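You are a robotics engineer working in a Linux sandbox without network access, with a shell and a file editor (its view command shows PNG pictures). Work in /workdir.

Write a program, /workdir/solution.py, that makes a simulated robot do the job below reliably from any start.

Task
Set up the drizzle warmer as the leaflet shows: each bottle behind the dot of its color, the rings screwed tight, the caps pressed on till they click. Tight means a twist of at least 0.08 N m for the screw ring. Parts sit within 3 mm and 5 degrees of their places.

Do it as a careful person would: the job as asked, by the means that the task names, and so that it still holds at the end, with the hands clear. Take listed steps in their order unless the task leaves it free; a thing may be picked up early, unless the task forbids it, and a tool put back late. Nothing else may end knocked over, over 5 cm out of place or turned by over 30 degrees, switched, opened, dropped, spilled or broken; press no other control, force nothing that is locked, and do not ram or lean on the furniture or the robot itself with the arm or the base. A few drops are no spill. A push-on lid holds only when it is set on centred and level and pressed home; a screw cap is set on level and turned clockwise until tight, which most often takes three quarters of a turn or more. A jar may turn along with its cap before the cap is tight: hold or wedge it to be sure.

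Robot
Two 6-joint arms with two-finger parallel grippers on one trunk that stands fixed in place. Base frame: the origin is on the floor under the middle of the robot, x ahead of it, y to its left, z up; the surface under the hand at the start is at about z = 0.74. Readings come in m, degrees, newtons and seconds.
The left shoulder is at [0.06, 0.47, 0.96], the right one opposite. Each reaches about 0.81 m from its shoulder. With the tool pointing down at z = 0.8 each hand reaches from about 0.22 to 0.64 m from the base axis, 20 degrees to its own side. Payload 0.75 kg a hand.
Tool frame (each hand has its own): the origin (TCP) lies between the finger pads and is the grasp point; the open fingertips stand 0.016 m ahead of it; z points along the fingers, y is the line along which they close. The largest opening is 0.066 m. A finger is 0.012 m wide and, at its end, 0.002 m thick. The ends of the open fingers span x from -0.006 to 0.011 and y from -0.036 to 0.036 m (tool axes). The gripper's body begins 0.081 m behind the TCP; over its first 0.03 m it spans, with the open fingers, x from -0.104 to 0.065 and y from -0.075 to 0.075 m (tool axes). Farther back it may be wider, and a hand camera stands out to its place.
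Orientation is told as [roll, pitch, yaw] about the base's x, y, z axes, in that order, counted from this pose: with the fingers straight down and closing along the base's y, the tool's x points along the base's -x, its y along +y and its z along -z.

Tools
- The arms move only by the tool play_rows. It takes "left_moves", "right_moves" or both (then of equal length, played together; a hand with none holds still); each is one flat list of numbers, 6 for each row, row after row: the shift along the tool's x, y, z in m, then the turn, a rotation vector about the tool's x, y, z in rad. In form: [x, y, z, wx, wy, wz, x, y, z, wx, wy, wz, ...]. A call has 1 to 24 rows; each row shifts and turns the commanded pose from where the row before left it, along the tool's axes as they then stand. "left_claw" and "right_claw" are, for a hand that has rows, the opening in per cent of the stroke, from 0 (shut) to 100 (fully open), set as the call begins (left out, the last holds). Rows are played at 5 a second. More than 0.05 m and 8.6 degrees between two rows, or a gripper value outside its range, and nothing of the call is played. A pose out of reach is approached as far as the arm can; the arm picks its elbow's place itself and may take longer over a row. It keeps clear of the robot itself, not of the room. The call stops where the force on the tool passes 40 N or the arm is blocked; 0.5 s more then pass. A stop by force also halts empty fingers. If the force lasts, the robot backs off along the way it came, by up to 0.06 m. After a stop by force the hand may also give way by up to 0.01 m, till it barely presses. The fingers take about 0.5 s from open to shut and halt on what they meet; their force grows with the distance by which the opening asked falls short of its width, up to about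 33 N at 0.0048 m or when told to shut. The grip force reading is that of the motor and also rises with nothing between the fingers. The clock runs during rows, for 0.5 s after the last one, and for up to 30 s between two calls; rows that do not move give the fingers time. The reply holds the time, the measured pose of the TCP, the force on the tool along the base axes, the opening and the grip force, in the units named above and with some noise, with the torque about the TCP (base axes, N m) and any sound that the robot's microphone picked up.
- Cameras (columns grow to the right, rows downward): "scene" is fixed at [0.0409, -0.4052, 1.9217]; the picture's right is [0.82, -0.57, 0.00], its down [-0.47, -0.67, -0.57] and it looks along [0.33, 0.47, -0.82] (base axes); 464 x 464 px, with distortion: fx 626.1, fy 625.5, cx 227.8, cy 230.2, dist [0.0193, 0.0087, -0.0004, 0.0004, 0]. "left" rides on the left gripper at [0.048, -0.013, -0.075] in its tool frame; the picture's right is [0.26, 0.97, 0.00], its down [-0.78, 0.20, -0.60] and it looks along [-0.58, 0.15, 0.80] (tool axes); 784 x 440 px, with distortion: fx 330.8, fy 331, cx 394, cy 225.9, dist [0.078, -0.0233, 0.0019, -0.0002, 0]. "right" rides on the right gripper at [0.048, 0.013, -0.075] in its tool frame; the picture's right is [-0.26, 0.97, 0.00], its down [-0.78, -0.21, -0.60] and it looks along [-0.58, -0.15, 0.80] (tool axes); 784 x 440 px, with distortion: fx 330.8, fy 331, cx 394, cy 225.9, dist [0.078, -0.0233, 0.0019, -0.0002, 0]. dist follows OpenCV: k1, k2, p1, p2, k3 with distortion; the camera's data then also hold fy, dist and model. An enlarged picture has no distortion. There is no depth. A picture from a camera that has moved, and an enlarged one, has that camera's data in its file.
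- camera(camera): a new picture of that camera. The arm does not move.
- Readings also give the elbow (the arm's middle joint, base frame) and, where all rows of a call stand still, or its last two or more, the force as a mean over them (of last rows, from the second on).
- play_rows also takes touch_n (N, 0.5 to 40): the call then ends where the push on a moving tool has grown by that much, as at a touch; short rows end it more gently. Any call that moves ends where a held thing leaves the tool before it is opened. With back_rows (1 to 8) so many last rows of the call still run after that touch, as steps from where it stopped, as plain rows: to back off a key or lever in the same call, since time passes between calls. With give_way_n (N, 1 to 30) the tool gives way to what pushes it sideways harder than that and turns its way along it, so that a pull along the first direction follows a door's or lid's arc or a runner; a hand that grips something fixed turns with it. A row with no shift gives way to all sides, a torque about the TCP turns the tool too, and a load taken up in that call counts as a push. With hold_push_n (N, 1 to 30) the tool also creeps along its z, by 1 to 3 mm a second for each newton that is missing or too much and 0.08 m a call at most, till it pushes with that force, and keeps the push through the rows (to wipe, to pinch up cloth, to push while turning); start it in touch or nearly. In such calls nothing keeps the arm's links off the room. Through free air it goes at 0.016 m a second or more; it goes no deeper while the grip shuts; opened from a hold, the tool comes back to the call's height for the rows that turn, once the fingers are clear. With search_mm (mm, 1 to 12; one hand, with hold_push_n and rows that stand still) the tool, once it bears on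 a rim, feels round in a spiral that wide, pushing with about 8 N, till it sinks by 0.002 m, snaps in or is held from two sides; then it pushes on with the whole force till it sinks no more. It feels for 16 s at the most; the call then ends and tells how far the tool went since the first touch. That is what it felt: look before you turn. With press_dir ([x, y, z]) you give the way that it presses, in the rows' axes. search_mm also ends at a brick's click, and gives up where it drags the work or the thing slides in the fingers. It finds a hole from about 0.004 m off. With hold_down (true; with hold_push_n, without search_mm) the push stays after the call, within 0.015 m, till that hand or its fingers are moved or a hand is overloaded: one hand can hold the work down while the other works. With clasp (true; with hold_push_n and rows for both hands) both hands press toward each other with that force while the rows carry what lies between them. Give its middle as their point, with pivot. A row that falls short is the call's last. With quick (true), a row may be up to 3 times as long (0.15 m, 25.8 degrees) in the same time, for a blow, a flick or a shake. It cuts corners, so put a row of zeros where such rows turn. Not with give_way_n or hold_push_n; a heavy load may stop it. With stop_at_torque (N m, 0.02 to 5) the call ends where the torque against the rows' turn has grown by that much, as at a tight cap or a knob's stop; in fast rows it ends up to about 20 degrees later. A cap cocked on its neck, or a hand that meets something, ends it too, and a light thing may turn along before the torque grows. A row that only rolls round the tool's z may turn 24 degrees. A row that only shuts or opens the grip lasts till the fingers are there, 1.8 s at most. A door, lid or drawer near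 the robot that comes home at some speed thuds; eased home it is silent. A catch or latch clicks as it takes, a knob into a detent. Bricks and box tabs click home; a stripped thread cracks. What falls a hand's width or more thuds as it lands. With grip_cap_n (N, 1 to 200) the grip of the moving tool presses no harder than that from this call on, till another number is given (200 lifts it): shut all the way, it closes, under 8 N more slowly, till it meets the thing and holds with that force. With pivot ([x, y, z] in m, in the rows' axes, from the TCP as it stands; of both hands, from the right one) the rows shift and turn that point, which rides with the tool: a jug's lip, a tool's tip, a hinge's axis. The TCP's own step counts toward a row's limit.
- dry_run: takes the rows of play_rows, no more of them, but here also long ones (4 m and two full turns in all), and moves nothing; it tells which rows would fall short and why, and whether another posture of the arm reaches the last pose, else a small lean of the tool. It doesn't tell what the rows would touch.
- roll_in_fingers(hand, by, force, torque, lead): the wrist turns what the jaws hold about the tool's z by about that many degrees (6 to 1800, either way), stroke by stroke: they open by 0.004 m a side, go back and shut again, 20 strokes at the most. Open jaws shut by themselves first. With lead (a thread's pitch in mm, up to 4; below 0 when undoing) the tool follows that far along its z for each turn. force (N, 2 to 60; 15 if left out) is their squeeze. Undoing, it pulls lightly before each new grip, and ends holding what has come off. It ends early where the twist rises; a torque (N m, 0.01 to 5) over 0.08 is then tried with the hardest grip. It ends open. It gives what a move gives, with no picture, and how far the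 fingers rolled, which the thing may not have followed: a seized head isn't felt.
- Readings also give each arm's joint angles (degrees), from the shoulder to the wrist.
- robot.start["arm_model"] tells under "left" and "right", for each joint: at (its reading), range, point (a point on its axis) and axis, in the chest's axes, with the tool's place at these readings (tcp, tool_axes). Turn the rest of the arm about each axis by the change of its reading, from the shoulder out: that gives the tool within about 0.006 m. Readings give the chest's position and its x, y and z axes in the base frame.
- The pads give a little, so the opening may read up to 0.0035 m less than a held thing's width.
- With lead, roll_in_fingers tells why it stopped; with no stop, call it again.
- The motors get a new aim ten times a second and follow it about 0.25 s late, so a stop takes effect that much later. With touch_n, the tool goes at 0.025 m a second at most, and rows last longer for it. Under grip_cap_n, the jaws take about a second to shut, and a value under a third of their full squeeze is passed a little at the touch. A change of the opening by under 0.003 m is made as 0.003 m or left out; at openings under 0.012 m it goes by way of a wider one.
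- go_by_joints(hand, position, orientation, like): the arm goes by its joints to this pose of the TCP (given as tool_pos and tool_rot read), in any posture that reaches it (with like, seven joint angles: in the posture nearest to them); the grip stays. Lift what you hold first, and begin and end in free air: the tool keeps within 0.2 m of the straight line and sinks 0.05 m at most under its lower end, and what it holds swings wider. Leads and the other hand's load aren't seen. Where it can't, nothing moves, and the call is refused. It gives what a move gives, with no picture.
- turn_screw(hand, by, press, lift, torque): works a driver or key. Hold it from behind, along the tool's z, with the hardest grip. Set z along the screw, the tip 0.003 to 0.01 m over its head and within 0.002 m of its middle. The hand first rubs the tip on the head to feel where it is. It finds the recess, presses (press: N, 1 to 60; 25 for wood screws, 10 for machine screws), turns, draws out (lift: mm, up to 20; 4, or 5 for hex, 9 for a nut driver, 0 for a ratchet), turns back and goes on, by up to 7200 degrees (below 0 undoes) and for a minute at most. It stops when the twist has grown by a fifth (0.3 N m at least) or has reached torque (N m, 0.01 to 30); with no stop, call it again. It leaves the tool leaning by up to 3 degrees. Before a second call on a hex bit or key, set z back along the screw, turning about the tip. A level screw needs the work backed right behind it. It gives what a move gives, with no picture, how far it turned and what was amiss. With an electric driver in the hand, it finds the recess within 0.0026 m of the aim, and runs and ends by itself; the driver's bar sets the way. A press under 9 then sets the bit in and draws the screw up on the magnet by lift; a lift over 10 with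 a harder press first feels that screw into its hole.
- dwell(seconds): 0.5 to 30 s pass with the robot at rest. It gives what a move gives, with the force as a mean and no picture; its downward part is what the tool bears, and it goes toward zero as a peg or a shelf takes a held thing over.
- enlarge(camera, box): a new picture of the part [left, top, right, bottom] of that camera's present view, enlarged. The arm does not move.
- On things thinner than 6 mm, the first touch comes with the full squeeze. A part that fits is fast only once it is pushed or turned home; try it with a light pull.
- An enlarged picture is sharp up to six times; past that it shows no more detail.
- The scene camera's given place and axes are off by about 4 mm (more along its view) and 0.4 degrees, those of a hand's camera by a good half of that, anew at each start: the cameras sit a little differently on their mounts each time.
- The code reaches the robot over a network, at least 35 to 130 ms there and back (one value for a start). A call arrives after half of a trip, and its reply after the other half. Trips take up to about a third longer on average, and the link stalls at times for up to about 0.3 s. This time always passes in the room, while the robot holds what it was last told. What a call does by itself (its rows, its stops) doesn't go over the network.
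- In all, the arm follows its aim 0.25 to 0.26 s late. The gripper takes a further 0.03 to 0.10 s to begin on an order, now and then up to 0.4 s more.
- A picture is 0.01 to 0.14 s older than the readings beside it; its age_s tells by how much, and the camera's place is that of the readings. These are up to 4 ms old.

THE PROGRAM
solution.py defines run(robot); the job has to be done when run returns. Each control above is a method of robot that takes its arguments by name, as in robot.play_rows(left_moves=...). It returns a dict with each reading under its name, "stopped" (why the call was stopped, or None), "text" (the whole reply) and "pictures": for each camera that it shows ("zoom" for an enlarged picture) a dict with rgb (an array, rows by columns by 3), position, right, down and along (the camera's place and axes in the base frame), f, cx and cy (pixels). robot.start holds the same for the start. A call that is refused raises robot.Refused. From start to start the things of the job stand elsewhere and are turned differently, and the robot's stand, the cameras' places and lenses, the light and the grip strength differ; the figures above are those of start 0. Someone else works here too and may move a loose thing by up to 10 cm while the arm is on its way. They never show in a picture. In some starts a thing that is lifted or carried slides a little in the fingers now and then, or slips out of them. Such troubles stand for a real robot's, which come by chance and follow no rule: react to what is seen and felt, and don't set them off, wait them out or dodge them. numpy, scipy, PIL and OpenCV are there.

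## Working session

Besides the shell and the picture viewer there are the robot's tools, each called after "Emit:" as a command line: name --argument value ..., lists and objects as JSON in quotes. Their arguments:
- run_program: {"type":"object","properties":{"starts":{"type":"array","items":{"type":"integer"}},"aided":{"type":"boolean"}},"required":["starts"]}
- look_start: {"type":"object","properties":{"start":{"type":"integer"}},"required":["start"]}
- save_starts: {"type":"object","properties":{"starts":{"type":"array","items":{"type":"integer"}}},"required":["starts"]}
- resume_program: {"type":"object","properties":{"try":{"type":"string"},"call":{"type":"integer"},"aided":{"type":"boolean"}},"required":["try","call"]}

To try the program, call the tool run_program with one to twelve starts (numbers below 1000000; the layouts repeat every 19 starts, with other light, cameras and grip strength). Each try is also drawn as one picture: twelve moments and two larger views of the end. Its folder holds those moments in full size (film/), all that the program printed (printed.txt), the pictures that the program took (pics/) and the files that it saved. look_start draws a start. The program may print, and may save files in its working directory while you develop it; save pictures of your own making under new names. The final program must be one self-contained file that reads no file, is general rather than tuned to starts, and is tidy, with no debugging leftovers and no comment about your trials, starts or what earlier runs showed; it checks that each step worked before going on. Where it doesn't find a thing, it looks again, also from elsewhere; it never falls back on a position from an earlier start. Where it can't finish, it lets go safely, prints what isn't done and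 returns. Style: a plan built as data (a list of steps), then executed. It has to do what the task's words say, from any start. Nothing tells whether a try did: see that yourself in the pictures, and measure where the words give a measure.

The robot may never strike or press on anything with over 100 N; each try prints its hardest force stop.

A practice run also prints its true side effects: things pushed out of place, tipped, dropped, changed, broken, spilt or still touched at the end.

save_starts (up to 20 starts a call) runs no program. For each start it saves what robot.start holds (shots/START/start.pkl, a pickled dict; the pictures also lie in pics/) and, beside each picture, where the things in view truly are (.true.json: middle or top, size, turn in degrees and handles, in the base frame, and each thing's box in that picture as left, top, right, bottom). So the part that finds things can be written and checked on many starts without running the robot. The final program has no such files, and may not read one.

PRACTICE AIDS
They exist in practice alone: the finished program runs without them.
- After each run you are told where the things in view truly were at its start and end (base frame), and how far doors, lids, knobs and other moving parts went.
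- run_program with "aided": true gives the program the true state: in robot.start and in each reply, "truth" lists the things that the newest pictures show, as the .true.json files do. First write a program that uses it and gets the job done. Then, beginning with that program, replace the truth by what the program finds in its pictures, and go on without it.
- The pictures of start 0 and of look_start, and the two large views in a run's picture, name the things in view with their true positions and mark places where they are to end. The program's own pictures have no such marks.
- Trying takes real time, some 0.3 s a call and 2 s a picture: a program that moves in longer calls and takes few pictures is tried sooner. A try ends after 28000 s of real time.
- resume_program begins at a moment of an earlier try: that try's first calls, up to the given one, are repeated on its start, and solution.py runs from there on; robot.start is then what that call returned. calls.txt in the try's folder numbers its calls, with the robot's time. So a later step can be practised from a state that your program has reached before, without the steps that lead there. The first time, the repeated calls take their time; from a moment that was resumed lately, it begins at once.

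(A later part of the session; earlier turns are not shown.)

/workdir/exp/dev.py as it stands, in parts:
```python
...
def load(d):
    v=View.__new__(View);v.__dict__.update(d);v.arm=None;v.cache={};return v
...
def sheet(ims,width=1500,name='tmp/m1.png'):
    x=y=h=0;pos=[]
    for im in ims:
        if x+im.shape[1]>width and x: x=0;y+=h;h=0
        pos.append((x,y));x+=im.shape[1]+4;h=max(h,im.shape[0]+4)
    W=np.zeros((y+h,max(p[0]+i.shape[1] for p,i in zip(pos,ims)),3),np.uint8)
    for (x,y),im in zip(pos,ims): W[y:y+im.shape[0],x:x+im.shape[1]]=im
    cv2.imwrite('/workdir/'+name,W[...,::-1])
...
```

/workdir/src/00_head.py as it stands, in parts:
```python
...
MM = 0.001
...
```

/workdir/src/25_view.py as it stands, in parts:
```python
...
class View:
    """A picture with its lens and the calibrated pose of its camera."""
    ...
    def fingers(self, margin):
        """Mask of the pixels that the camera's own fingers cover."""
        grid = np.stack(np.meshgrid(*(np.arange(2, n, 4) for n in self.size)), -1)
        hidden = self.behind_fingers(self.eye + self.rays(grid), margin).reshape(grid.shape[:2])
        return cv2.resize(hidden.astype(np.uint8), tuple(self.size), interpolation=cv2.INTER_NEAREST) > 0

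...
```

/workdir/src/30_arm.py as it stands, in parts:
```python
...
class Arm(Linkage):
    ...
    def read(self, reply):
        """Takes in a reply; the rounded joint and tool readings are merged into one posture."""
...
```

```bash
cd /workdir && cat src/30_arm.py src/40_calib.py
```

```text
# ---------------------------------------------------------------------------------------------
# One arm: calibrated pose, motion with friction compensation, gripper and camera
# ---------------------------------------------------------------------------------------------

STROKE = 0.066
ROW_SHIFT, ROW_TURN, MAX_ROWS = 0.048, 8.3 * DEG, 24
CAMERA_PLACE = np.array([0.048, -0.013, -0.075])
# Six joint offsets, four sags per unit of torque, the camera mount's shift and turn.
ERROR_SPREAD = np.r_[[3 * DEG] * 6, np.array([0.02, 0.05, 0.1, 0.1]) * DEG, [3 * MM] * 3, [0.3 * DEG] * 3]
# A joint rests short of its aim by: a bias, a share of its load, and friction without and with load.
LAG_GUESS = np.array([[0, 0, 0.17, 0], [0, -0.11, 0.1, 0.08], [0, -0.09, 0.15, 0.06],
                      [0, 0, 0.1, 0], [0, 0, 0.15, 0], [0, 0, 0.15, 0]]) * DEG
LAG_SPREAD = np.array([0.1, 0.04, 0.1, 0.03]) * DEG
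LAG_NOISE = 0.12 * DEG
RUN_UP = np.array([0, 1.2, 1.2, 0, 1.2, 0]) * DEG


class Arm(Linkage):
    def __init__(self, robot, side):
        start, model = robot.start, robot.start["arm_model"][side]
        super().__init__(np.array(start["chest position"]).round(3) + model["point"][1])
        self.robot, self.side = robot, side
        mirror = 1 if side == "left" else -1
        self.signs = np.array([-mirror, 1, 1, -mirror, 1, -mirror])
        self.errors, self.stand, self.finger_sights = np.zeros(len(ERROR_SPREAD)), np.eye(4), []
        self.read(start)
        self.aim = self.pose(self.q)
        picture = start["pictures"][side]
        axes = np.array([picture[k] for k in ("right", "down", "along")]).T
        self.mount = frame(CAMERA_PLACE * [1, mirror, 1], turn(rotvec(self.aim[:3, :3].T @ axes)))
        self.picture_size = np.array(picture["rgb"].shape[1::-1])
        self.lens = View(picture, self)
        self.lag_normal = np.tile(np.diag(LAG_SPREAD ** -2.0), (6, 1, 1))
        self.lag_moment = LAG_GUESS * LAG_SPREAD ** -2.0
        self.lag_fit, self.trim = LAG_GUESS.copy(), np.zeros(6)

    # -- state

    def read(self, reply):
        """Takes in a reply; the rounded joint and tool readings are merged into one posture."""
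        self.reply = reply
        q = np.delete(reply[f"{self.side}_joint angles"], 2) * self.signs * DEG
        axes = Rotation.from_euler("xyz", reply[f"{self.side}_tool_rot"], degrees=True).as_matrix()
        miss = difference(frame(reply[f"{self.side}_tool_pos"], axes @ DOWN), self.pose(q))
        weights = np.array([1 / (0.1 * MM)] * 3 + [1 / (0.1 * DEG)] * 3)
        slope = self.jacobian(q) * weights[:, None]
        self.q = q + np.linalg.solve(slope.T @ slope + np.eye(6) / (0.1 * DEG) ** 2, slope.T @ (miss * weights))
        self.opening = reply[f"{self.side}_width"]

    def joint_errors(self, q, errors):
        return errors[:6] + np.r_[0, errors[6:10], 0] * self.gravity(q)

    def camera_pose(self, q, errors):
        return self.stand @ self.pose(q + self.joint_errors(q, errors)) @ nudged(self.mount, errors[10:])

    def sight_fingers(self, view):
        """Notes where the edges of the open fingers show; this pins the camera to the tool."""
        fit = Fit(FINGERTIPS, view.tool, [view], freedoms((3, 3, 3), (0.2, 0.2, 0.2), view.tool[:3, :3]))
        if fit.support > 0.6:
            outline = fit.outlines[0]
            gaps, clear = outline.nearest_edges(2)
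            weights = (clear > 0.7) * (abs(gaps) < 0.8) / (0.1 * np.sqrt(len(gaps)))
            self.finger_sights.append((apply(inverse(fit.pose), outline.points), outline.normals * weights[:, None],
                                       outline.spots + gaps[:, None] * outline.normals))

    def fingertip_misses(self, errors):
        into_camera = inverse(nudged(self.mount, errors[10:]))
        return np.concatenate([[0]] + [((self.lens.pixels(apply(into_camera, points)) - spots) * normals).sum(1)
                                       for points, normals, spots in self.finger_sights])

    @property
    def here(self):
        """The tool's true pose."""
        return self.stand @ self.pose(self.q + self.joint_errors(self.q, self.errors))

    def readings_for(self, pose):
        q = self.joints(inverse(self.stand) @ pose)
        return q - self.joint_errors(q, self.errors)

    # -- friction

    def lag_terms(self, q, ways):
        load = self.gravity(q)
        return np.c_[np.ones(6), load, ways, ways * abs(load)]

    def lag(self, q, ways):
        return (self.lag_terms(q, ways) * self.lag_fit).sum(1)

    def learn_lag(self, ways):
        terms, lag = self.lag_terms(self.q, ways), self.joints(self.aim) - self.q
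        for j in np.nonzero((ways != 0) & (abs(lag - self.lag(self.q, ways)) < DEG))[0]:
            self.lag_normal[j] += np.outer(terms[j], terms[j]) / LAG_NOISE ** 2
            self.lag_moment[j] += terms[j] * lag[j] / LAG_NOISE ** 2
            self.lag_fit[j] = np.linalg.solve(self.lag_normal[j], self.lag_moment[j])

    # -- motion

    def play(self, aims, **options):
        """Sends the motors through these aims, one row each; returns False if the call was cut short."""
        rows, last = [], self.aim
        for pose in aims:
            twist = difference(pose, last)
            parts = int(max(norm(twist[:3]) / ROW_SHIFT, norm(twist[3:]) / ROW_TURN)) + 1
            for _ in range(parts):
                rows.append(np.r_[twist[:3] @ last[:3, :3], twist[3:] @ last[:3, :3]] / parts)
                last = nudged(last, twist / parts)
        self.aim = last
        for part in np.array_split(np.array(rows).round(7), -(-len(rows) // MAX_ROWS)):
            self.read(self.robot.play_rows(**{f"{self.side}_moves": part.ravel().tolist()}, **options))
            if self.reply["stopped"]:
                self.aim = self.pose(self.q)
                return False
        return True

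    def jump(self, q):
        """Goes to a posture by the joints; afterwards the motors' aim is known exactly."""
        aim = self.pose(q)
        angles = Rotation.from_matrix(aim[:3, :3] @ DOWN).as_euler("xyz", degrees=True)
        self.read(self.robot.go_by_joints(hand=self.side, position=aim[:3, 3].tolist(), orientation=angles.tolist(),
                                          like=np.insert(q * self.signs / DEG, 2, 0).tolist()))
        self.aim = aim

    def rest(self):
        """Aims the motors at where the arm is, so that it presses on nothing."""
        self.jump(self.q + self.lag(self.q, np.zeros(6)))

    def follow(self, path, **options):
        """Follows a list of joint readings, each joint led by what its friction holds back."""
        aims, ways, anchor = [], np.zeros(6), self.q.copy()
        travel = np.ptp(np.vstack([self.q, path]), axis=0)
        for q in path:
            moved = (abs(q - anchor) > 0.03 * DEG) & (travel > 0.1 * DEG)
            ways = np.where(moved, np.sign(q - anchor), ways)
            anchor = np.where(moved, q, anchor)
            aims.append(self.pose(q + self.lag(q, ways)))
        self.play(aims, **options)
        return ways

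    def line(self, start, end, pace):
        """Joint readings along a straight move that starts and ends gently."""
        twist = difference(end, start)
        rows = int(max(norm(twist[:3]) / pace, norm(twist[3:]) / (5.5 * DEG)) * 1.3) + 3
        return [self.readings_for(nudged(start, twist * s)) for s in eased(rows)]

    def move(self, pose, pace=0.03):
        before = self.q
        ways = self.follow(self.line(self.here, pose, pace))
        self.learn_lag(np.where(abs(self.q - before) > 2.5 * DEG, ways, 0))

    def slide(self, step, shares=(0.6, 0.9, 1.0), **options):
        """Shifts the motors' aim without turning it."""
        return self.play([shifted(self.aim, step * share) for share in shares], **options)

    def miss(self, pose, point):
        """From where a point of the tool is to where `pose` puts it."""
        return apply(pose, point) - apply(self.here, point)

    def drop(self, pose, top):
        """Comes down from `top` in one brisk move, after a run-up that takes the slack out of the joints."""
        goal, start = self.readings_for(pose), self.readings_for(top)
        ways = np.where(self.readings_for(shifted(top, -10 * MM * Z)) < start, -1, 1) * (RUN_UP > 0)
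        lead = self.lag(goal, ways) + self.trim
        for q in (start - ways * RUN_UP, start, goal):
            self.jump(q + lead)

    def settle(self, pose, top, point=np.zeros(3), tolerance=0.6 * MM):
        """Drops onto a pose in free air, trimming the joints until a point of the tool lands right."""
        self.trim = np.zeros(6)
        for gain in (0.9, 0.7, 0.5, 0.0):
            self.drop(pose, top)
            miss = norm(self.miss(pose, point))
            self.trim += gain * (self.readings_for(pose) - self.q) * (0.5 if miss < tolerance else 1)
            print("   settle", self.miss(pose, point) / MM)
            if miss < tolerance:
                break

    def lower(self, pose, point=np.zeros(3), press=4 * MM, stride=4 * MM):
        """Goes down to a pose, or until the aim is `press` farther than the tool; returns the height left."""
        owed = 0.0
        while True:
            miss = self.miss(pose, point)
            if miss[2] > -0.4 * MM or owed > press:
                return -miss[2]
            step = min(stride, max(-miss[2], 1 * MM))
            if not self.slide(np.r_[np.clip(miss[:2], -MM, MM) * (owed < press / 2), -step], (0.5, 1.0)):
                return -self.miss(pose, point)[2]
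            owed = max(owed + step - (self.miss(pose, point)[2] - miss[2]), 0)

    def grip(self, opening, force=200, rows=1):
        self.play([self.aim] * rows, grip_cap_n=force,
                  **{f"{self.side}_claw": float(np.clip(100 * opening / STROKE, 0, 100))})

    # -- camera

    def look(self, point=None, zoom=1.0):
        """A picture; with a point, an enlarged one around it."""
        if point is None:
            return View(self.robot.camera(camera=self.side)["pictures"][self.side], self)
        half = self.picture_size / zoom / 2
        local = apply(inverse(self.camera_pose(self.q, self.errors)), point)
        middle = np.clip(self.lens.pixels(local), half, self.picture_size - half)
        box = np.r_[middle - half, middle + half].round().astype(int).tolist()
        return View(self.robot.enlarge(camera=self.side, box=box)["pictures"]["zoom"], self)


def eased(rows):
    """Shares of the way at the end of each row, slow over the first two and the last three rows."""
    index = np.arange(rows)
    speed = np.minimum(np.minimum((index + 1) / 2, ((rows - index) / 3) ** 1.5), 1)
    return np.cumsum(speed) / speed.sum()


# ---------------------------------------------------------------------------------------------
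# Self-calibration: joint offsets, sag and camera mounts from features seen in many views
# ---------------------------------------------------------------------------------------------

VIEW_SCATTER = np.array([0.25 * MM] * 3 + [0.07 * DEG] * 3)


def features(view):
    grey = cv2.cvtColor(view.rgb, cv2.COLOR_RGB2GRAY)
    mask = (~view.fingers(margin=3 * MM)).astype(np.uint8)
    finder = cv2.SIFT_create(nfeatures=900, contrastThreshold=0.015, enable_precise_upscale=True)
    points, looks = finder.detectAndCompute(grey, mask)
    if len(points) < 12:
        return np.zeros((0, 2)), np.zeros((0, 128)), np.zeros(0)
    weights = view.focal[0] / np.maximum(1, np.array([p.size for p in points]) / 4)
    return (view.normalised([p.pt for p in points]),
            np.sqrt(looks / looks.sum(1, keepdims=True)), weights)


def matches(first, second):
    """Index pairs of features that look alike and fit one relative camera pose."""
    if not len(first[0]) or not len(second[0]):
        return []
    gaps = np.sqrt(np.maximum(2 - 2 * first[1] @ second[1].T, 0))
    best, two = gaps.argmin(1), np.partition(gaps, 1, axis=1)
    a = np.nonzero((two[:, 0] < 0.8 * two[:, 1]) & (gaps.argmin(0)[best] == np.arange(len(best))))[0]
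    if len(a) < 12:
        return []
    _, kept = cv2.findEssentialMat(first[0][a], second[0][best[a]], np.eye(3), cv2.RANSAC, 0.99, 0.003)
    if kept is None or kept.sum() < 12:
        return []
    return [(i, best[i]) for i in a[kept[:, 0] > 0]]


def triangulate(origins, directions):
    """The point nearest to several rays, and how firmly they fix it."""
    across = np.eye(3) - directions[:, :, None] * directions[:, None, :]
    total = across.sum(0)
    point = np.linalg.solve(total + 1e-9 * np.eye(3), np.einsum("nij,nj->i", across, origins))
    return point, np.linalg.eigvalsh(total)[0]


def feature_tracks(views):
    """Scene points, and their sightings as rows (view, point, x, y, weight)."""
    found = [features(view) for view in views]
    starts = np.cumsum([0] + [len(f[0]) for f in found])
    links = np.array([(starts[i] + a, starts[j] + b)
                      for i, j in itertools.combinations(range(len(views)), 2)
                      for a, b in matches(found[i], found[j])]).reshape(-1, 2)
    graph = sparse.coo_matrix((np.ones(len(links)), links.T), shape=(starts[-1],) * 2)
    labels = sparse.csgraph.connected_components(graph, directed=False)[1]
    owner = np.repeat(np.arange(len(views)), np.diff(starts))
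    spots, weights = np.vstack([f[0] for f in found]), np.concatenate([f[2] for f in found])
    poses = np.array([view.pose for view in views])
    points, sightings = [], []
    for label in np.nonzero(np.bincount(labels) >= 3)[0]:
        members = np.nonzero(labels == label)[0]
        seen = poses[owner[members]]
        rays = unit(np.einsum("nij,nj->ni", seen[:, :3, :3], np.c_[spots[members], np.ones(len(members))]))
        point, firmness = triangulate(seen[:, :3, 3], rays)
        ahead = ((point - seen[:, :3, 3]) * rays).sum(1).min()
        if len(set(owner[members])) == len(members) and firmness > 0.02 and ahead > 0.08:
            sightings += [(owner[m], len(points), *spots[m], weights[m]) for m in members]
            points.append(point)
    return np.array(points).reshape(-1, 3), np.array(sightings).reshape(-1, 5)


def numeric_jacobian(function, values, step=1e-6):
    here = function(values)
    return np.array([(function(values + step * e) - here) / step for e in np.eye(len(values))]).T


def adjust_bundle(arms, views, points, sightings):
    """Fits the arms' errors and the scene points together; returns each sighting's miss in pixels."""
    size, count = len(ERROR_SPREAD), len(views)
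    first_view = size * len(arms)
    which, point = sightings[:, 0].astype(int), sightings[:, 1].astype(int)
    rows = np.arange(2 * len(which)).reshape(-1, 2, 1)
    scatter = np.zeros((count, 6))
    stiffness = np.r_[np.tile(ERROR_SPREAD, len(arms)), np.tile(VIEW_SCATTER, count)] ** -2.0

    def block(values, index, width):
        columns = index[:, None, None] * values.shape[2] + np.arange(values.shape[2])
        r, c = np.broadcast_arrays(rows, columns)
        return sparse.csr_matrix((values.ravel(), (r.ravel(), c.ravel())), shape=(rows.size, width))

    for step in range(25):
        spread = np.zeros((6 * count, first_view + 6 * count))
        spread[:, first_view:] = np.eye(6 * count)
        for i, view in enumerate(views):
            arm, at = view.arm, size * arms.index(view.arm)
            model = arm.camera_pose(view.joints, arm.errors)
            view.pose = nudged(model, scatter[i])
            spread[6 * i:6 * i + 6, at:at + size] = numeric_jacobian(
                lambda errors: difference(arm.camera_pose(view.joints, errors), model), arm.errors)
        poses = np.array([view.pose for view in views])[which]
        offset = points[point] - poses[:, :3, 3]
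        local = np.einsum("nij,ni->nj", poses[:, :3, :3], offset)
        depth = np.maximum(local[:, 2:], 0.03)
        miss = (local[:, :2] / depth - sightings[:, 2:4]) * sightings[:, 4:]
        scale = max(0.4, 20 * 0.75 ** step)
        weight = 1 / np.sqrt(1 + (miss ** 2).sum(1) / scale ** 2) / scale
        slope = np.concatenate([np.eye(2) / depth[:, None], (-local[:, :2] / depth ** 2)[..., None]], 2)
        slope = slope @ poses[:, :3, :3].transpose(0, 2, 1) * (sightings[:, 4] * weight)[:, None, None]
        by_view = block(np.concatenate([-slope, np.cross(slope, offset[:, None])], 2), which, 6 * count)
        by_point = block(slope, point, 3 * len(points))
        residual = (miss * weight[:, None]).ravel()
        normal = np.tile(100 * np.eye(3), (len(points), 1, 1))
        np.add.at(normal, point, slope.transpose(0, 2, 1) @ slope)
        solve_points = sparse.block_diag(list(np.linalg.inv(normal)), format="csr")
        coupling = by_view.T @ by_point
        reduced = (by_view.T @ by_view - coupling @ solve_points @ coupling.T).toarray()
        gradient = by_view.T @ residual - coupling @ (solve_points @ (by_point.T @ residual))
        state = np.r_[np.concatenate([arm.errors for arm in arms]), scatter.ravel()]
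        matrix = spread.T @ reduced @ spread + np.diag(stiffness)
        vector = spread.T @ gradient + stiffness * state
        for i, arm in enumerate(arms):
            own = slice(size * i, size * (i + 1))
            tip_slope = numeric_jacobian(arm.fingertip_misses, arm.errors)
            matrix[own, own] += tip_slope.T @ tip_slope
            vector[own] += tip_slope.T @ arm.fingertip_misses(arm.errors)
        change = -np.linalg.solve(matrix, vector)
        points -= (solve_points @ (by_point.T @ residual + coupling.T @ (spread @ change))).reshape(-1, 3)
        scatter += change[first_view:].reshape(-1, 6)
        for i, arm in enumerate(arms):
            arm.errors = arm.errors + change[size * i:size * (i + 1)]
    return np.linalg.norm(miss, axis=1)
```

```bash
cd /workdir && cat exp/cal0.py | cut -c1-260; cat exp/kit.py
```

```text
import pickle
np.set_printoptions(precision=2,suppress=True,linewidth=200)
CAL0={'left': [-0.016961, 0.003451, 0.007203, 0.046913, -0.012996, 0.004723, 2e-05, -0.000401, -9.5e-05, -0.000134, -0.001355, 0.001717, -0.001708, -0.00182, 0.003684, 0.002755], 'right': [-0.007838, 0.002425, 0.004474, 0.021936, -0.004607, 0.022302, 3.3e-05, 
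STAND0=shifted(swung(np.eye(4),np.array([.546,.28,.7366]),np.array([.06,-.24,0])*DEG),Z*.0034)
def setup(robot):
    A=[Arm(robot,s) for s in ('left','right')]
    for a in A: a.errors=np.array(CAL0[a.side]);a.stand=STAND0
    return A
def radial(a,p,tilt=0,spin=0):
    return hand_pose(p,heading(np.array(p)-a.shoulder)+spin*DEG,tilt*DEG)
def dump(v):
    return {k:x for k,x in v.__dict__.items() if k not in('arm','cache')}|{'side':v.arm.side if v.arm else None}
def tru(reply,*names):
    for t in reply.get('truth',[]):
        if any(n in t['name'] for n in names): print('   ',t['name'],t['centre'],t['yaw'],t['tilt'],{k:v for k,v in t.items() if k not in('name','centre','yaw','tilt','size','foot_top_z','box')})
U6=np.r_[[MM]*3,[DEG]*3]
def txt(r): return ' | '.join(l for l in r['text'].split('\n') if not l.startswith(('left_','right_','chest')))
LOG={}
def begin(robot):
    if robot.start['clock']>0:
        now=robot.start;st=pickle.load(open('/workdir/shots/0/start.pkl','rb'))
        class Rb: pass
        r=Rb();r.start=st;A=setup(r)
        for a in A: a.robot=robot;a.read(now)
    else: A=setup(robot)
    for a in A: a.jump(a.q+a.lag(a.q,np.zeros(6)))
    return A
def aimcam(a,target,dist,elev,yaw,off=20):
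    T=hand_pose([0,0,0],yaw*DEG,(90-elev-36+off)*DEG);c=apply(T,a.mount[:3,3])
    d=turn(Z*yaw*DEG)@np.array([np.cos(elev*DEG),0,-np.sin(elev*DEG)])
    return shifted(T,np.array(target)-d*dist-c)
def travel(a,T,up=.9):
    if norm((a.here-T)[:2,3])>.03:
        up=max(up,T[2,3])
        if a.here[2,3]<up-.01: a.move(shifted(a.here,Z*(up-a.here[2,3])))
        if T[2,3]<up-.01: a.move(shifted(T,Z*(up-T[2,3])))
    a.move(T)
def snap(name,a,target=None,zoom=1):
    v=a.look(None if target is None else np.array(target),zoom);LOG[name]=dump(v);pickle.dump(LOG,open('log.pkl','wb'));return v
def shot(name,a,target,dist,elev,yaw,zoom,up=.9,off=20):
    T=aimcam(a,target,dist,elev,yaw,off)
    if a.margin(T)<-3*DEG: print('skip',name,a.joints(T)/DEG);return
    travel(a,T,up);return snap(name,a,target,zoom)
def fit(name,*a,**k):
    f=Fit(*a,**k);LOG['fit_'+name]=f.pose;print('FIT',name,f.pose[:3,3]/MM,round(yaw_of(f.pose)/DEG,2),f.pose[:2,2]/DEG,'sup',round(f.support,2),np.sqrt(np.diag(f.covariance))/U6);return f
def rel(A,B): return difference(inverse(B)@A,np.eye(4))/U6
TIP=np.array([.0043,0,.0164])
def grasp_at(p,yaw,tilt=0):
    "tool pose whose fingertips' middle is at p"
    T=hand_pose(p,yaw,tilt);return shifted(T,-T[:3,:3]@TIP)
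def take(a,G,opening,force=200,up=.88,clear=.02):
    a.grip(opening);travel(a,shifted(G,Z*(clear+.03)),up);a.settle(shifted(G,Z*clear));a.lower(G,stride=6*MM);e=rel(a.here,G)
    a.grip(0,force,rows=4);print('took',e,rel(a.here,G),a.opening,a.reply[a.side+'_grasp_force'])
def inhand(a,name,shape,H,zoom,mid,fr=((1,.3,1),(.5,1,.5))):
    P=a.here@H;v=snap(name,a,apply(P,mid),zoom)
    f=fit(name,shape,P,[v],freedoms(*fr,axes=a.here[:3,:3],lever=(P-a.here)[:3,3]));print('  in hand change',rel(f.pose,P));return inverse(a.here)@f.pose
def say(a): return ' | '.join(l for l in a.reply['text'].split('\n') if not l.startswith(('left_','right_','chest')))
W0=flat(.5464,.2806,.7395,-90.2*DEG)
def path(a,poses,pace=.006,turnpace=2.5*DEG):
    out=[];last=a.here
    for P in poses:
        tw=difference(P,last);n=int(max(norm(tw[:3])/pace,norm(tw[3:])/turnpace))+1
        out+=[a.readings_for(nudged(last,tw*(k+1)/n)) for k in range(n)];last=P
    return out
def tip_in(a,H,T,half,tilts,way=1,back=3*MM,push=(1.2*MM,2*MM),deep=5*MM,end=12*MM,verbose=True):
    "T: part pose with its foot at the rim's level"
    s=np.sign((a.shoulder-T[:3,3])@T[:3,:2]);corner=apply(T,np.r_[s*half,0]);diag=T[:3,:2]*s*way
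    pitch=T[:3,1]*s[0]*tilts[0]*DEG;roll=-T[:3,0]*s[1]*tilts[1]*DEG;Hi=inverse(H)
    at=lambda spin,side,z:shifted(swung(T,corner,spin),diag@(np.ones(2)*side)+Z*z)@Hi
    pt=apply(H,np.r_[s*half,0]);show=lambda n:verbose and print('   ',n,(apply(a.here,pt)-corner)@T[:3,:3]/MM*np.r_[s*way,1],rel(a.here@H,T)[3:],a.reply[a.side+'_wrist_force'],a.reply['stopped'] or '')
    top=at(pitch+roll,-back,16*MM);a.settle(at(pitch+roll,-back,3*MM),top,pt,1*MM);show('hover')
    a.drop(at(pitch+roll,-back,-deep),top);show('dip')
    a.follow(path(a,[at(pitch+roll,push,-deep),at(roll,push,-deep),at(0*roll,push,-deep)]));show('level')
    a.follow(path(a,[at(0*roll,0,-end)],.004));show('in')
    return (T-a.here@H)[2,3]

def relax(a): a.play([a.pose(a.q+a.lag(a.q,np.zeros(6)))])
def letgo(a,opening,up=.05):
    relax(a);a.grip(opening,rows=2);a.move(shifted(a.here,Z*up))

def truth_pose(reply,name,shape,near):
    c=[t for t in reply.get('truth',[]) if name in t['name']]
    if not c: return near
    t=min(c,key=lambda t:norm(np.array(t['centre'][:2])-near[:2,3]))
    if norm(np.array(t['centre'][:2])-near[:2,3])>.12: return near
    return flat(*t['centre'][:2],.7397,yaw_of(near)+wrap(t['yaw']*DEG-yaw_of(near),np.pi/2))
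def fetch(a,name,shape,P,grasp,width,zoom,force=200,up=.9,spin=1.5,slack=.012):
    a.grip(min(width+slack,.066))
    for k in range(4):
        G=grasp(P);rise=shape.height+.012-(apply(G,TIP)[2]-.74);travel(a,shifted(G,Z*(rise+.02)),up)
        v=snap('f_'+name,a,apply(P,[0,0,shape.height/2]),zoom);Q=truth_pose(a.reply,name,shape,P)
        if norm(Q[:3,3]-P[:3,3])<.004: break
        print('MOVED',Q[:3,3]);P=Q
    P=fit(name,shape,P,[v],freedoms((2,2,.2),(0,0,spin))).pose;G=grasp(P)
    top=shifted(G,Z*rise);a.settle(shifted(top,-Z*.008),shifted(top,Z*.007),tolerance=1.2*MM);a.drop(G,top)
    a.grip(0,force,rows=4 if force>100 else 7);print('took',rel(a.here,G),a.opening,a.reply[a.side+'_grasp_force'])
    assert abs(a.opening-width)<.004
    P=shifted(P,-a.here[:3,1]*((P[:3,3]+Z*(apply(G,TIP)[2]-.74)-a.here[:3,3])@a.here[:3,1]))
    return inverse(a.here)@P
def do_liner(L,W):
    H=fetch(L,'liner',LINER,flat(.4058,.2995,.7395,-89*DEG),lambda P:P@grasp_at([0,0,.037],0),.05,1,slack=.009)
    L.move(shifted(L.here,Z*.075));T=W@flat(0,0,.05);L.move(shifted(T@inverse(H),Z*.03))
    tip_in(L,H,T,np.array([.115,.025]),(2.5,10),verbose=False)
    print('liner left',L.lower(W@flat(0,0,.012)@inverse(H),stride=8*MM,press=6*MM)/MM);letgo(L,.058);tru(L.reply,'drizzle','liner')
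def do_cover(L,W,trials=((0,0,0),)):
    H=fetch(L,'cover',COVER,flat(.3066,.2928,.7397,-90.85*DEG),lambda P:P@grasp_at([0,0,.003],0),.058,1)
    L.move(shifted(L.here,Z*.09));T=W@flat(0,0,.062);L.move(shifted(T@inverse(H),Z*.03))
    H=inhand(L,'ch',COVER,H,1,[.06,0,.013],((1,.5,1),(.5,1,.5)))
    for k,(dx,dy,dw) in enumerate(trials):
        if k: L.move(shifted(L.here,Z*.03));H=inhand(L,'ch%d'%k,COVER,H,1,[.06,0,.013],((1,.5,1),(.5,3,.5)))
        d=tip_in(L,H,T@flat(dx*MM,dy*MM,0,dw*DEG),np.array([.116,.026]),(2,9),-1,end=7*MM,verbose=k==0)
        L.lower(T@flat(0,0,-.014)@inverse(H),stride=8*MM,press=7*MM);print('cover',(dx,dy,dw),rel(L.here@H,T));tru(L.reply,'cover','drizzle')
    letgo(L,.066);tru(L.reply,'cover')
def see_warmer(L,W,cover=True):
    vs=[shot('ca',L,[.54,.37,.79],.21,70,0,1.7,.95),shot('cb',L,[.54,.18,.79],.21,70,-10,1.7,.95)]
    W=fit('W',WARMER,W,vs,freedoms((2,2,.2),(0,0,1)),[(COVER,W@flat(0,0,.053))]).pose
    if not cover: return W
    C=fit('C',COVER,W@flat(0,0,.053),vs,freedoms((2,2,3),(1,1,1))).pose;print(rel(C,W));return W,C
def out(a,p): return heading(np.array(p)-a.shoulder)
BOT={'pink':(.397,.5036,-53),'white':(.336,.449,175),'chocolate':(.438,.5626,-93),'blue':(.306,.578,-100)}
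def do_bottle(L,C,k,trials=((0,0,0),)):
    name=list(BOT)[k];x,y,w=BOT[name];T=C@flat(SLOT_X[k]*MM,0,.013);face=out(L,T[:3,3])
    def grasp(P):
        want=yaw_of(P)+face-yaw_of(T);return grasp_at(apply(P,[0,0,.090]),out(L,P[:3,3])+wrap(want-out(L,P[:3,3]),np.pi/2))
    H=fetch(L,name,BOTTLE,flat(x,y,.7397,w*DEG),grasp,.0244,2,up=.95,slack=.014)
    H=H@flat(0,0,0,np.pi/2*round(-(yaw_of(L.here@H)-heading(-L.here[:3,0])+face-yaw_of(T))/(np.pi/2)))
    L.move(shifted(L.here,Z*.135));L.move(shifted(T@inverse(H),Z*.07));L.move(shifted(T@inverse(H),Z*.03))
    for j,(dx,dy,dw) in enumerate(trials):
        if j: L.move(shifted(T@inverse(H),Z*.03))
        H=inhand(L,'bh%d%d'%(k,j),BOTTLE,H,1.5,[0,0,.08],((1,.3,1),(1,2,1)))
        d=tip_in(L,H,T@flat(dx*MM,dy*MM,0,dw*DEG),np.array([.018,.018]),(7,7),push=(1.5*MM,1.5*MM),deep=4*MM,verbose=j==0 and k==0)
        print('bottle',(dx,dy,dw),rel(L.here@H,T));tru(L.reply,name,'cover')
    L.lower(T@flat(0,0,-.052)@inverse(H),stride=10*MM,press=6*MM);print('down',rel(L.here@H,T));letgo(L,.038,.06);tru(L.reply,name)
W1=flat(.5465,.2811,.7396,-90.16*DEG);C1=flat(.548,.2796,.7934,-90.18*DEG)
def bottle_at(k): return C1@flat(SLOT_X[k]*MM,0,-.0336)
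def both(a,name,shape,H,B,under,top,zoom=2.2,fr=((1,.3,.7),(.7,2,0))):
    "look at the held part and at what it goes on; under=[(shape,z)]"
    T=B@flat(0,0,top);face=-unit(a.here[:3,0]*[1,1,0])
    return T
def carry(a,H,B,top,face,up=.93):
    "hand pose that puts the held part's foot over the bottle, facing `face`"
    T=flat(*apply(B,[0,0,top]));G=T@inverse(H);G=swung(G,T[:3,3],Z*wrap(face-heading(-G[:3,0])));return G
def view_both(a,name,shape,H,B,top,face,under,up=.95,zoom=2.2,fr=((1,.3,.7),(.7,2,0))):
    G=carry(a,H,B,top,face);f=np.r_[np.cos(face),np.sin(face),0]
    travel(a,shifted(G,Z*.03+f*.018),up)
    P=a.here@H;v=snap(name,a,(P[:3,3]+apply(B,[0,0,top]))/2+Z*.004,zoom)
    F=fit(name+'held',shape,P,[v],freedoms(*fr,axes=a.here[:3,:3],lever=(P-a.here)[:3,3]));print('  in hand change',rel(F.pose,P))
    sh,z=under;Q=fit(name+'under',sh,B@flat(0,0,z),[v],freedoms((1.5,1.5,.2)),[(shape,F.pose)]).pose
    return inverse(a.here)@F.pose,Q@flat(0,0,-z)
NECK=Shape(*BOTTLE.lofts[1:])

def put_on(a,H,B,top,face,deep,off=(0,0),rise=.014):
    G=shifted(carry(a,H,B,top,face),np.r_[off,0]*MM);e=lambda:((a.here@H)[:3,3]-apply(B,[0,0,top]))/MM;up=shifted(G,Z*rise)
    a.settle(shifted(G,Z*3*MM),up,H[:3,3]);a.drop(shifted(G,-Z*deep),up);print('put',off,e(),a.reply['left_wrist_force'],a.reply['stopped'] or '');return e
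def round_grasp(a,z,tilt=0): return lambda P:grasp_at(apply(P,[0,0,z]),out(a,P[:3,3]),tilt*DEG)
```

```bash
cd /workdir && cat exp/dev.py exp/sheet.py exp/crop.py exp/lay.py; cat exp/t_cal2.py; ls runs | tail -30; ls shots/0 shots/0/pics; cat shots/0/pics/000_scene.true.json | head -c 3500
```

```text
import sys,pickle,glob
exec(''.join(open(f).read() for f in sorted(glob.glob('/workdir/src/[0-9]*.py'))))
np.set_printoptions(precision=2,suppress=True,linewidth=200,floatmode='fixed',sign=' ')
def load(d):
    v=View.__new__(View);v.__dict__.update(d);v.arm=None;v.cache={};return v
def rect(v,o,u,w,ur,wr,s,grid=10):
    a=np.arange(ur[0],ur[1],1/s);b=np.arange(wr[1],wr[0],-1/s)
    P=np.array(o)+a[None,:,None]*MM*np.array(u)+b[:,None,None]*MM*np.array(w)
    uv=v.project(P).astype(np.float32);im=cv2.remap(v.rgb,uv[...,0],uv[...,1],cv2.INTER_CUBIC)
    g=im.copy()
    for x in range(int(np.ceil(ur[0]/grid))*grid,ur[1],grid):
        i=int(round((x-ur[0])*s));g[:,i]=(0,255,255)
    for y in range(int(np.ceil(wr[0]/grid))*grid+grid,wr[1],grid):
        i=int(round((wr[1]-y)*s));g[i]=(0,255,255)
    im=cv2.addWeighted(im,.7,g,.3,0)
    for x in range(int(np.ceil(ur[0]/grid))*grid,ur[1],grid*(2 if grid*s<35 else 1)): cv2.putText(im,str(x),(int((x-ur[0])*s)+1,12),0,.36,(255,255,0),1)
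    for y in range(int(np.ceil(wr[0]/grid))*grid,wr[1],grid): cv2.putText(im,str(y),(1,int((wr[1]-y)*s)-2),0,.36,(255,255,0),1)
    return im
def sheet(ims,width=1500,name='tmp/m1.png'):
    x=y=h=0;pos=[]
    for im in ims:
        if x+im.shape[1]>width and x: x=0;y+=h;h=0
        pos.append((x,y));x+=im.shape[1]+4;h=max(h,im.shape[0]+4)
    W=np.zeros((y+h,max(p[0]+i.shape[1] for p,i in zip(pos,ims)),3),np.uint8)
    for (x,y),im in zip(pos,ims): W[y:y+im.shape[0],x:x+im.shape[1]]=im
    cv2.imwrite('/workdir/'+name,W[...,::-1])
def draw(fit,crop=True,scale=1,label=''):
    out=[]
    for o in fit.outlines:
        im=cv2.resize(o.view.rgb,None,fx=scale,fy=scale,interpolation=cv2.INTER_CUBIC) if scale!=1 else o.view.rgb.copy()
        gap,clear=o.nearest_edges(3);near=np.hypot(.7,.1*MM*o.view.scale(fit.pose[:3,3]))
        for s,g,c in zip((o.spots+.5)*scale-.5,gap,clear):
            cv2.circle(im,tuple((s*8).round().astype(int).tolist()),9,(0,255,0) if abs(g)<1.5*near and c>.4 else (255,0,0),-1,cv2.LINE_AA,3)
        if crop:
            a=np.maximum(o.spots.min(0)*scale-20,0).astype(int);b=(o.spots.max(0)*scale+20).astype(int);im=im[a[1]:b[1],a[0]:b[0]].copy()
        cv2.putText(im,'%s %.2f'%(label,fit.support),(2,12),0,.45,(255,255,0),1);out.append(im)
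    return out
import sys,pickle,cv2,numpy as np
L=pickle.load(open(sys.argv[1],'rb'));cols=int(sys.argv[2]);ims=[]
for k in sys.argv[3:]:
    im=np.zeros((440,784,3),np.uint8);r=L[k]['rgb'][:440,:784];im[:r.shape[0],:r.shape[1]]=r;cv2.putText(im,k,(5,20),0,.7,(255,255,0),2);ims.append(im)
while len(ims)%cols: ims.append(ims[0]*0)
cv2.imwrite('tmp/m1.png',np.vstack([np.hstack(ims[i:i+cols]) for i in range(0,len(ims),cols)])[...,::-1])
import sys,pickle,cv2,numpy as np
# crop.py log cols half scale keys...  : centre crops
L=pickle.load(open(sys.argv[1],'rb'));cols=int(sys.argv[2]);h=int(sys.argv[3]);s=float(sys.argv[4]);ims=[]
for k in sys.argv[5:]:
    r=L[k]['rgb'];c=r.shape[1]//2;im=cv2.resize(np.ascontiguousarray(r[:440,max(c-h,0):c+h]),(int(2*h*s),int(440*s)),interpolation=cv2.INTER_AREA);cv2.putText(im,k,(5,15),0,.5,(255,255,0),1);ims.append(im)
while len(ims)%cols: ims.append(ims[0]*0)
cv2.imwrite('tmp/m1.png',np.vstack([np.hstack(ims[i:i+cols]) for i in range(0,len(ims),cols)])[...,::-1])
exec(open('/workdir/exp/dev.py').read())
import json
ims=[];K=Linkage([.06,.47,.96])
def need(p):
    for t in range(0,80):
        if K.margin(hand_pose(p,heading(p-K.shoulder),t*DEG))>4*DEG: return t
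for n in range(19):
    T={}
    for c in('scene','left','right'):
        for t in json.load(open(f'shots/{n}/pics/000_{c}.true.json'))['things']: T[t['name'],tuple(t['centre'])]=t
    im=np.full((400,250,3),230,np.uint8);px=lambda p:(int((p[0]-.2)*440),int((.69-p[1])*440))
    cv2.circle(im,px([.06,.47]),int(.58*440),(150,150,255),1);cv2.circle(im,px([.06,-.47]),int(.58*440),(150,220,150),1)
    for t in T.values():
        c=np.array(t['centre']);s=np.array(t['size']);P=flat(*c,t['yaw']*DEG)
        col={'screw ring':(130,0,200),'tip cap':(255,0,0),'piping nozzle':(90,90,90),'warmer cover':(130,0,200),'candy thermometer':(0,150,0)}.get(t['name'],(0,0,0))
        if t['name']=='candy thermometer': s=s[[2,1,0]]
        cv2.polylines(im,[np.array([px(apply(P,s/2*[a,b,0])) for a,b in((1,1),(1,-1),(-1,-1),(-1,1))])],True,col,2 if t['tilt']>20 else 1)
        if t['name']=='drizzle warmer':
            W=P@flat(0,.0135,0);sl=[apply(W,[x*MM,0,0])*[1,1,0]+Z*.865 for x in(*SLOT_X,134)]
            print(n,c[:2],t['yaw'],[round(norm((p-K.shoulder)[:2]),3) for p in sl],[need(p) for p in sl])
    cv2.putText(im,str(n),(215,20),0,.6,(0,0,255),2);ims.append(im)
sheet(ims,1800)
exec(open('/workdir/exp/dev.py').read())
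import time
class Rb: pass
r=Rb();r.start=pickle.load(open('shots/0/start.pkl','rb'))
L=pickle.load(open('runs/004_start0/log.pkl','rb'))[1:]
def cal(idx,tips=True):
    A={h:Arm(r,h) for h in('left','right')};V=[]
    for i in idx:
        l=L[i];a=A[l['h']];a.read(l['r']);V.append(View(l['pic'],a))
    if tips:
      for h,a in A.items():
        for v in [v for v in V if v.arm is a][:3]: a.sight_fingers(v)
    t=time.time();P,S=feature_tracks(V);t1=time.time();m=adjust_bundle(list(A.values()),V,P,S)
    print(len(P),len(S),np.median(m),(m<1).mean(),t1-t,time.time()-t1)
    for h,a in A.items():
        print(h,a.errors[:10]/DEG,a.errors[10:13]/MM,a.errors[13:]/DEG,np.std(a.fingertip_misses(a.errors)),len(a.finger_sights))
        d=np.array([difference(v.pose,a.camera_pose(v.joints,a.errors)) for v in V if v.arm is a]);print('   scatter',d[:,:3].std(0)/MM,d[:,3:].std(0)/DEG)
    return A,V
A,V=cal(range(len(L)))
f=Fit(WARMER,flat(.545,.28,.74,-90*DEG),[v for v in V if v.arm.side=='left'][::3],freedoms((3,3,3),(1,1,2)));print(f.pose[:3,3]/MM,f.pose[:3,2]/DEG,f.support)
f=Fit(WARMER,flat(.545,.28,.74,-90*DEG),[v for v in V if v.arm.side=='right'][::2],freedoms((3,3,3),(1,1,2)));print(f.pose[:3,3]/MM,f.pose[:3,2]/DEG,f.support)
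print({h:a.errors.round(6).tolist() for h,a in A.items()})
pickle.dump([{k:x for k,x in v.__dict__.items() if k not in('arm','cache')}|{'side':v.arm.side} for v in V],open('tmp/views68.pkl','wb'))
rng=np.random.default_rng(0)
for k in range(3):
    B,_=cal(list(rng.choice(44,10,replace=False))+list(44+rng.choice(24,8,replace=False)))
    for h in A:
        d=np.array([difference(A[h].camera_pose(v.joints,B[h].errors),A[h].camera_pose(v.joints,A[h].errors)) for v in V if v.arm is A[h]]);print('  vs full',d[:,:3].mean(0)/MM,d[:,:3].std(0)/MM,np.sqrt((d[:,3:]**2).mean(0))/DEG)
002_start10
003_start0
004_start0
005_start0
006_start0
007_start0
008_start0
009_start0
010_start0
011_start0
012_start0
013_start0
014_start0
015_start0
016_start0
017_start0
018_start0
019_start0
020_start0
021_start0
022_start0
023_start0
024_start0
025_start0
026_start0
027_start0
shots/0:
pics
start.pkl

shots/0/pics:
000_left.json
000_left.png
000_left.true.json
000_right.json
000_right.png
000_right.true.json
000_scene.json
000_scene.png
000_scene.true.json
{"time_s": 0.0, "things": [{"name": "drizzle warmer", "centre": [0.533, 0.28, 0.765], "size": [0.304, 0.115, 0.05], "yaw": -90.0, "tilt": 0, "foot_top_z": [0.74, 0.79], "box": [180, 165, 295, 285]}, {"name": "warmer liner", "centre": [0.406, 0.298, 0.763], "size": [0.23, 0.05, 0.046], "yaw": 91.0, "tilt": 0, "foot_top_z": [0.74, 0.786], "box": [147, 201, 197, 264]}, {"name": "warmer cover", "centre": [0.308, 0.291, 0.746], "size": [0.238, 0.058, 0.013], "yaw": -91.0, "tilt": 0, "foot_top_z": [0.74, 0.753], "box": [112, 229, 183, 319]}, {"name": "pink candy bottle", "centre": [0.397, 0.503, 0.795], "size": [0.036, 0.036, 0.11], "yaw": -53.0, "tilt": 0, "foot_top_z": [0.74, 0.85], "box": [123, 162, 145, 200]}, {"name": "piping nozzle", "centre":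 [0.581, -0.103, 0.756], "size": [0.024, 0.024, 0.033], "yaw": -163.0, "tilt": 0, "foot_top_z": [0.74, 0.773], "box": [354, 334, 366, 348]}, {"name": "white candy bottle", "centre": [0.336, 0.449, 0.795], "size": [0.036, 0.036, 0.11], "yaw": 175.0, "tilt": 0, "foot_top_z": [0.74, 0.85], "box": [111, 189, 133, 227]}, {"name": "piping nozzle", "centre": [0.366, -0.089, 0.756], "size": [0.024, 0.024, 0.033], "yaw": -1.0, "tilt": 0, "foot_top_z": [0.74, 0.773], "box": [267, 387, 280, 401]}, {"name": "chocolate bottle", "centre": [0.438, 0.562, 0.795], "size": [0.036, 0.036, 0.11], "yaw": -93.0, "tilt": 0, "foot_top_z": [0.74, 0.85], "box": [126, 139, 146, 176]}, {"name": "piping nozzle", "centre": [0.634, 0.34, 0.756], "size": [0.024, 0.024, 0.033], "yaw": 118.0, "tilt": 0, "foot_top_z": [0.74, 0.773], "box": [249, 184, 259, 197]}, {"name": "blue candy bottle", "centre": [0.306, 0.578, 0.795], "size": [0.036, 0.036, 0.11], "yaw": -100.0, "tilt": 0, "foot_top_z": [0.74, 0.85], "box": [73, 159, 96, 197]}, {"name": "piping nozzle", "centre": [0.311, 0.139, 0.756], "size": [0.024, 0.024, 0.033], "yaw": 145.0, "tilt": 0, "foot_top_z": [0.74, 0.773], "box": [181, 314, 192, 328]}, {"name": "candy thermometer", "centre": [0.43, 0.65, 0.749], "size": [0.029, 0.029, 0.08], "yaw": 52.0, "tilt": 80, "foot_top_z": [0.724, 0.773], "box": [103, 142, 129, 152]}, {"name": "screw ring", "centre": [0.393, 0.077, 0.747], "size": [0.033, 0.033, 0.014], "yaw": -114.0, "tilt": 0, "foot_top_z": [0.74, 0.754]}, {"name": "tip cap", "centre": [0.414, -0.004, 0.749], "size": [0.014, 0.014, 0.019], "yaw": -55.0, "tilt": 0, "foot_top_z": [0.74, 0.759], "box": [263, 342, 271, 352]}, {"name": "screw ring", "centre": [0.389, 0.142, 0.747], "size": [0.033, 0.033, 0.014], "yaw": -68.0, "tilt": 0, "foot_top_z":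 [0.74, 0.754]}, {"name": "tip cap", "centre": [0.295, -0.022, 0.749], "size": [0.014, 0.014, 0.019], "yaw": -92.0, "tilt": 0, "foot_top_z": [0.74, 0.759]}]}
```

View /workdir/start0/pics/000_scene.png

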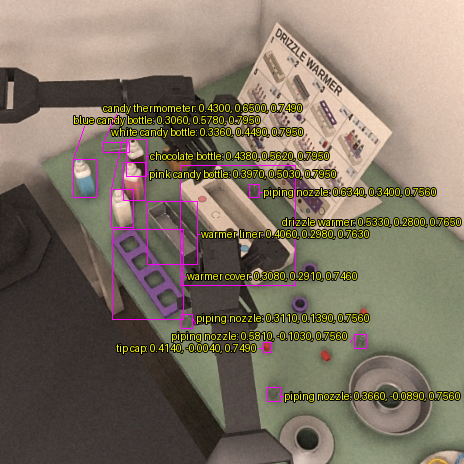

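View /workdir/start0/pics/000_left.png

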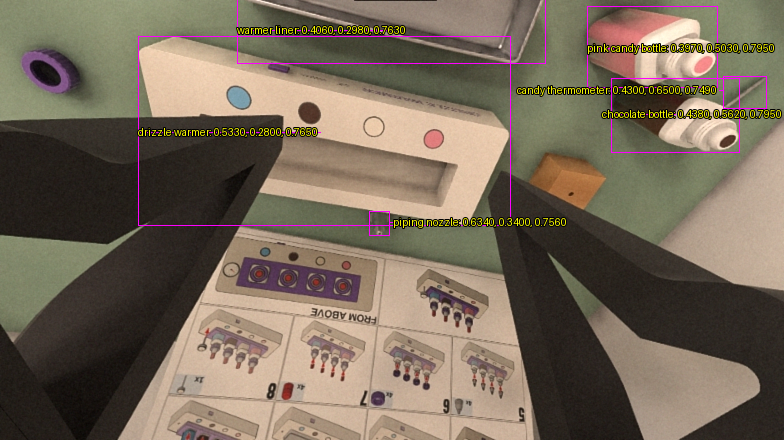

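```bash
cd /workdir && cat > tmp/a.py <<'E'
exec(open('/workdir/exp/dev.py').read())
class Rb: pass
for n in range(19):
    s=pickle.load(open(f'shots/{n}/start.pkl','rb'));print(n,s['left_tool_pos'],s['right_tool_pos'],s['chest position'],s['pictures']['left']['f'])
r=Rb();r.start=s;print(s['arm_model']['left']['range'])
ims=[]
for side in('left',):
    a=Arm(r,side)
    for o in(.066,.03,0):
        a.opening=o;v=View(s['pictures'][side],a);m=v.fingers(2*MM);print(o,m.mean());im=v.rgb.copy();im[m]=im[m]//2+[100,0,0];ims.append(cv2.resize(im,None,fx=.6,fy=.6))
sheet(ims)
E
python tmp/a.py
```

```text
0 [0.436, 0.3005, 1.004] [0.2872, -0.0245, 1.0434] [-0.0, 0.0001, 0.9601] 330.8
1 [0.3372, 0.1034, 1.0262] [0.3183, -0.151, 1.0234] [-0.0, 0.0, 0.9598] 330.8
2 [0.4027, 0.2562, 0.992] [0.2802, -0.0664, 1.0634] [0.0, -0.0002, 0.96] 330.8
3 [0.3396, 0.0927, 1.0002] [0.3256, -0.1353, 1.0228] [-0.0001, -0.0001, 0.9601] 330.8
4 [0.3615, 0.2094, 1.0231] [0.3479, -0.0551, 1.0111] [-0.0002, 0.0001, 0.9598] 330.8
5 [0.4492, 0.3615, 1.0325] [0.2771, -0.0805, 1.069] [0.0001, -0.0002, 0.9599] 330.8
6 [0.3365, 0.2478, 1.0308] [0.346, -0.061, 0.9672] [0.0001, -0.0002, 0.96] 330.8
7 [0.3316, 0.1204, 1.0157] [0.2708, -0.1003, 1.0758] [0.0, 0.0, 0.9601] 330.8
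8 [0.3447, 0.2364, 1.0952] [0.3468, -0.0601, 1.0101] [0.0001, 0.0, 0.9599] 330.8
9 [0.3594, 0.213, 1.0337] [0.3404, -0.0893, 0.9975] [-0.0001, 0.0, 0.96] 330.8
10 [0.3271, 0.1334, 1.0338] [0.3266, -0.1334, 1.0349] [-0.0002, -0.0001, 0.9599] 330.8
11 [0.3356, 0.2491, 1.0534] [0.3441, -0.0735, 1.0006] [-0.0001, 0.0001, 0.96] 330.8
12 [0.3126, 0.1657, 1.0849] [0.3923, -0.1393, 0.9672] [-0.0001, -0.0001, 0.96] 330.8
13 [0.3183, 0.1541, 1.0672] [0.3356, -0.1088, 1.0449] [0.0, -0.0, 0.96] 330.8
14 [0.3907, 0.1436, 0.9674] [0.3255, -0.1359, 1.017] [-0.0, 0.0001, 0.9602] 330.8
15 [0.3351, 0.1108, 0.991] [0.3277, -0.1293, 1.0058] [-0.0001, -0.0001, 0.96] 330.8
16 [0.3573, 0.2162, 1.0513] [0.3447, -0.0739, 0.9945] [-0.0001, 0.0002, 0.96] 330.8
17 [0.342, 0.2406, 1.077] [0.3426, -0.0827, 1.0324] [0.0001, -0.0001, 0.9599] 330.8
18 [0.3533, 0.223, 1.0545] [0.3399, -0.0924, 0.9947] [0.0, -0.0, 0.9599] 330.8
[[-175.0, 175.0], [-104.0, 70.0], [0.0, 0.0], [2.0, 178.0], [-175.0, 175.0], [-105.0, 126.0], [-175.0, 175.0]]
0.066 0.38937847866419295
0.03 0.4770871985157699
0 0.5246753246753246
```

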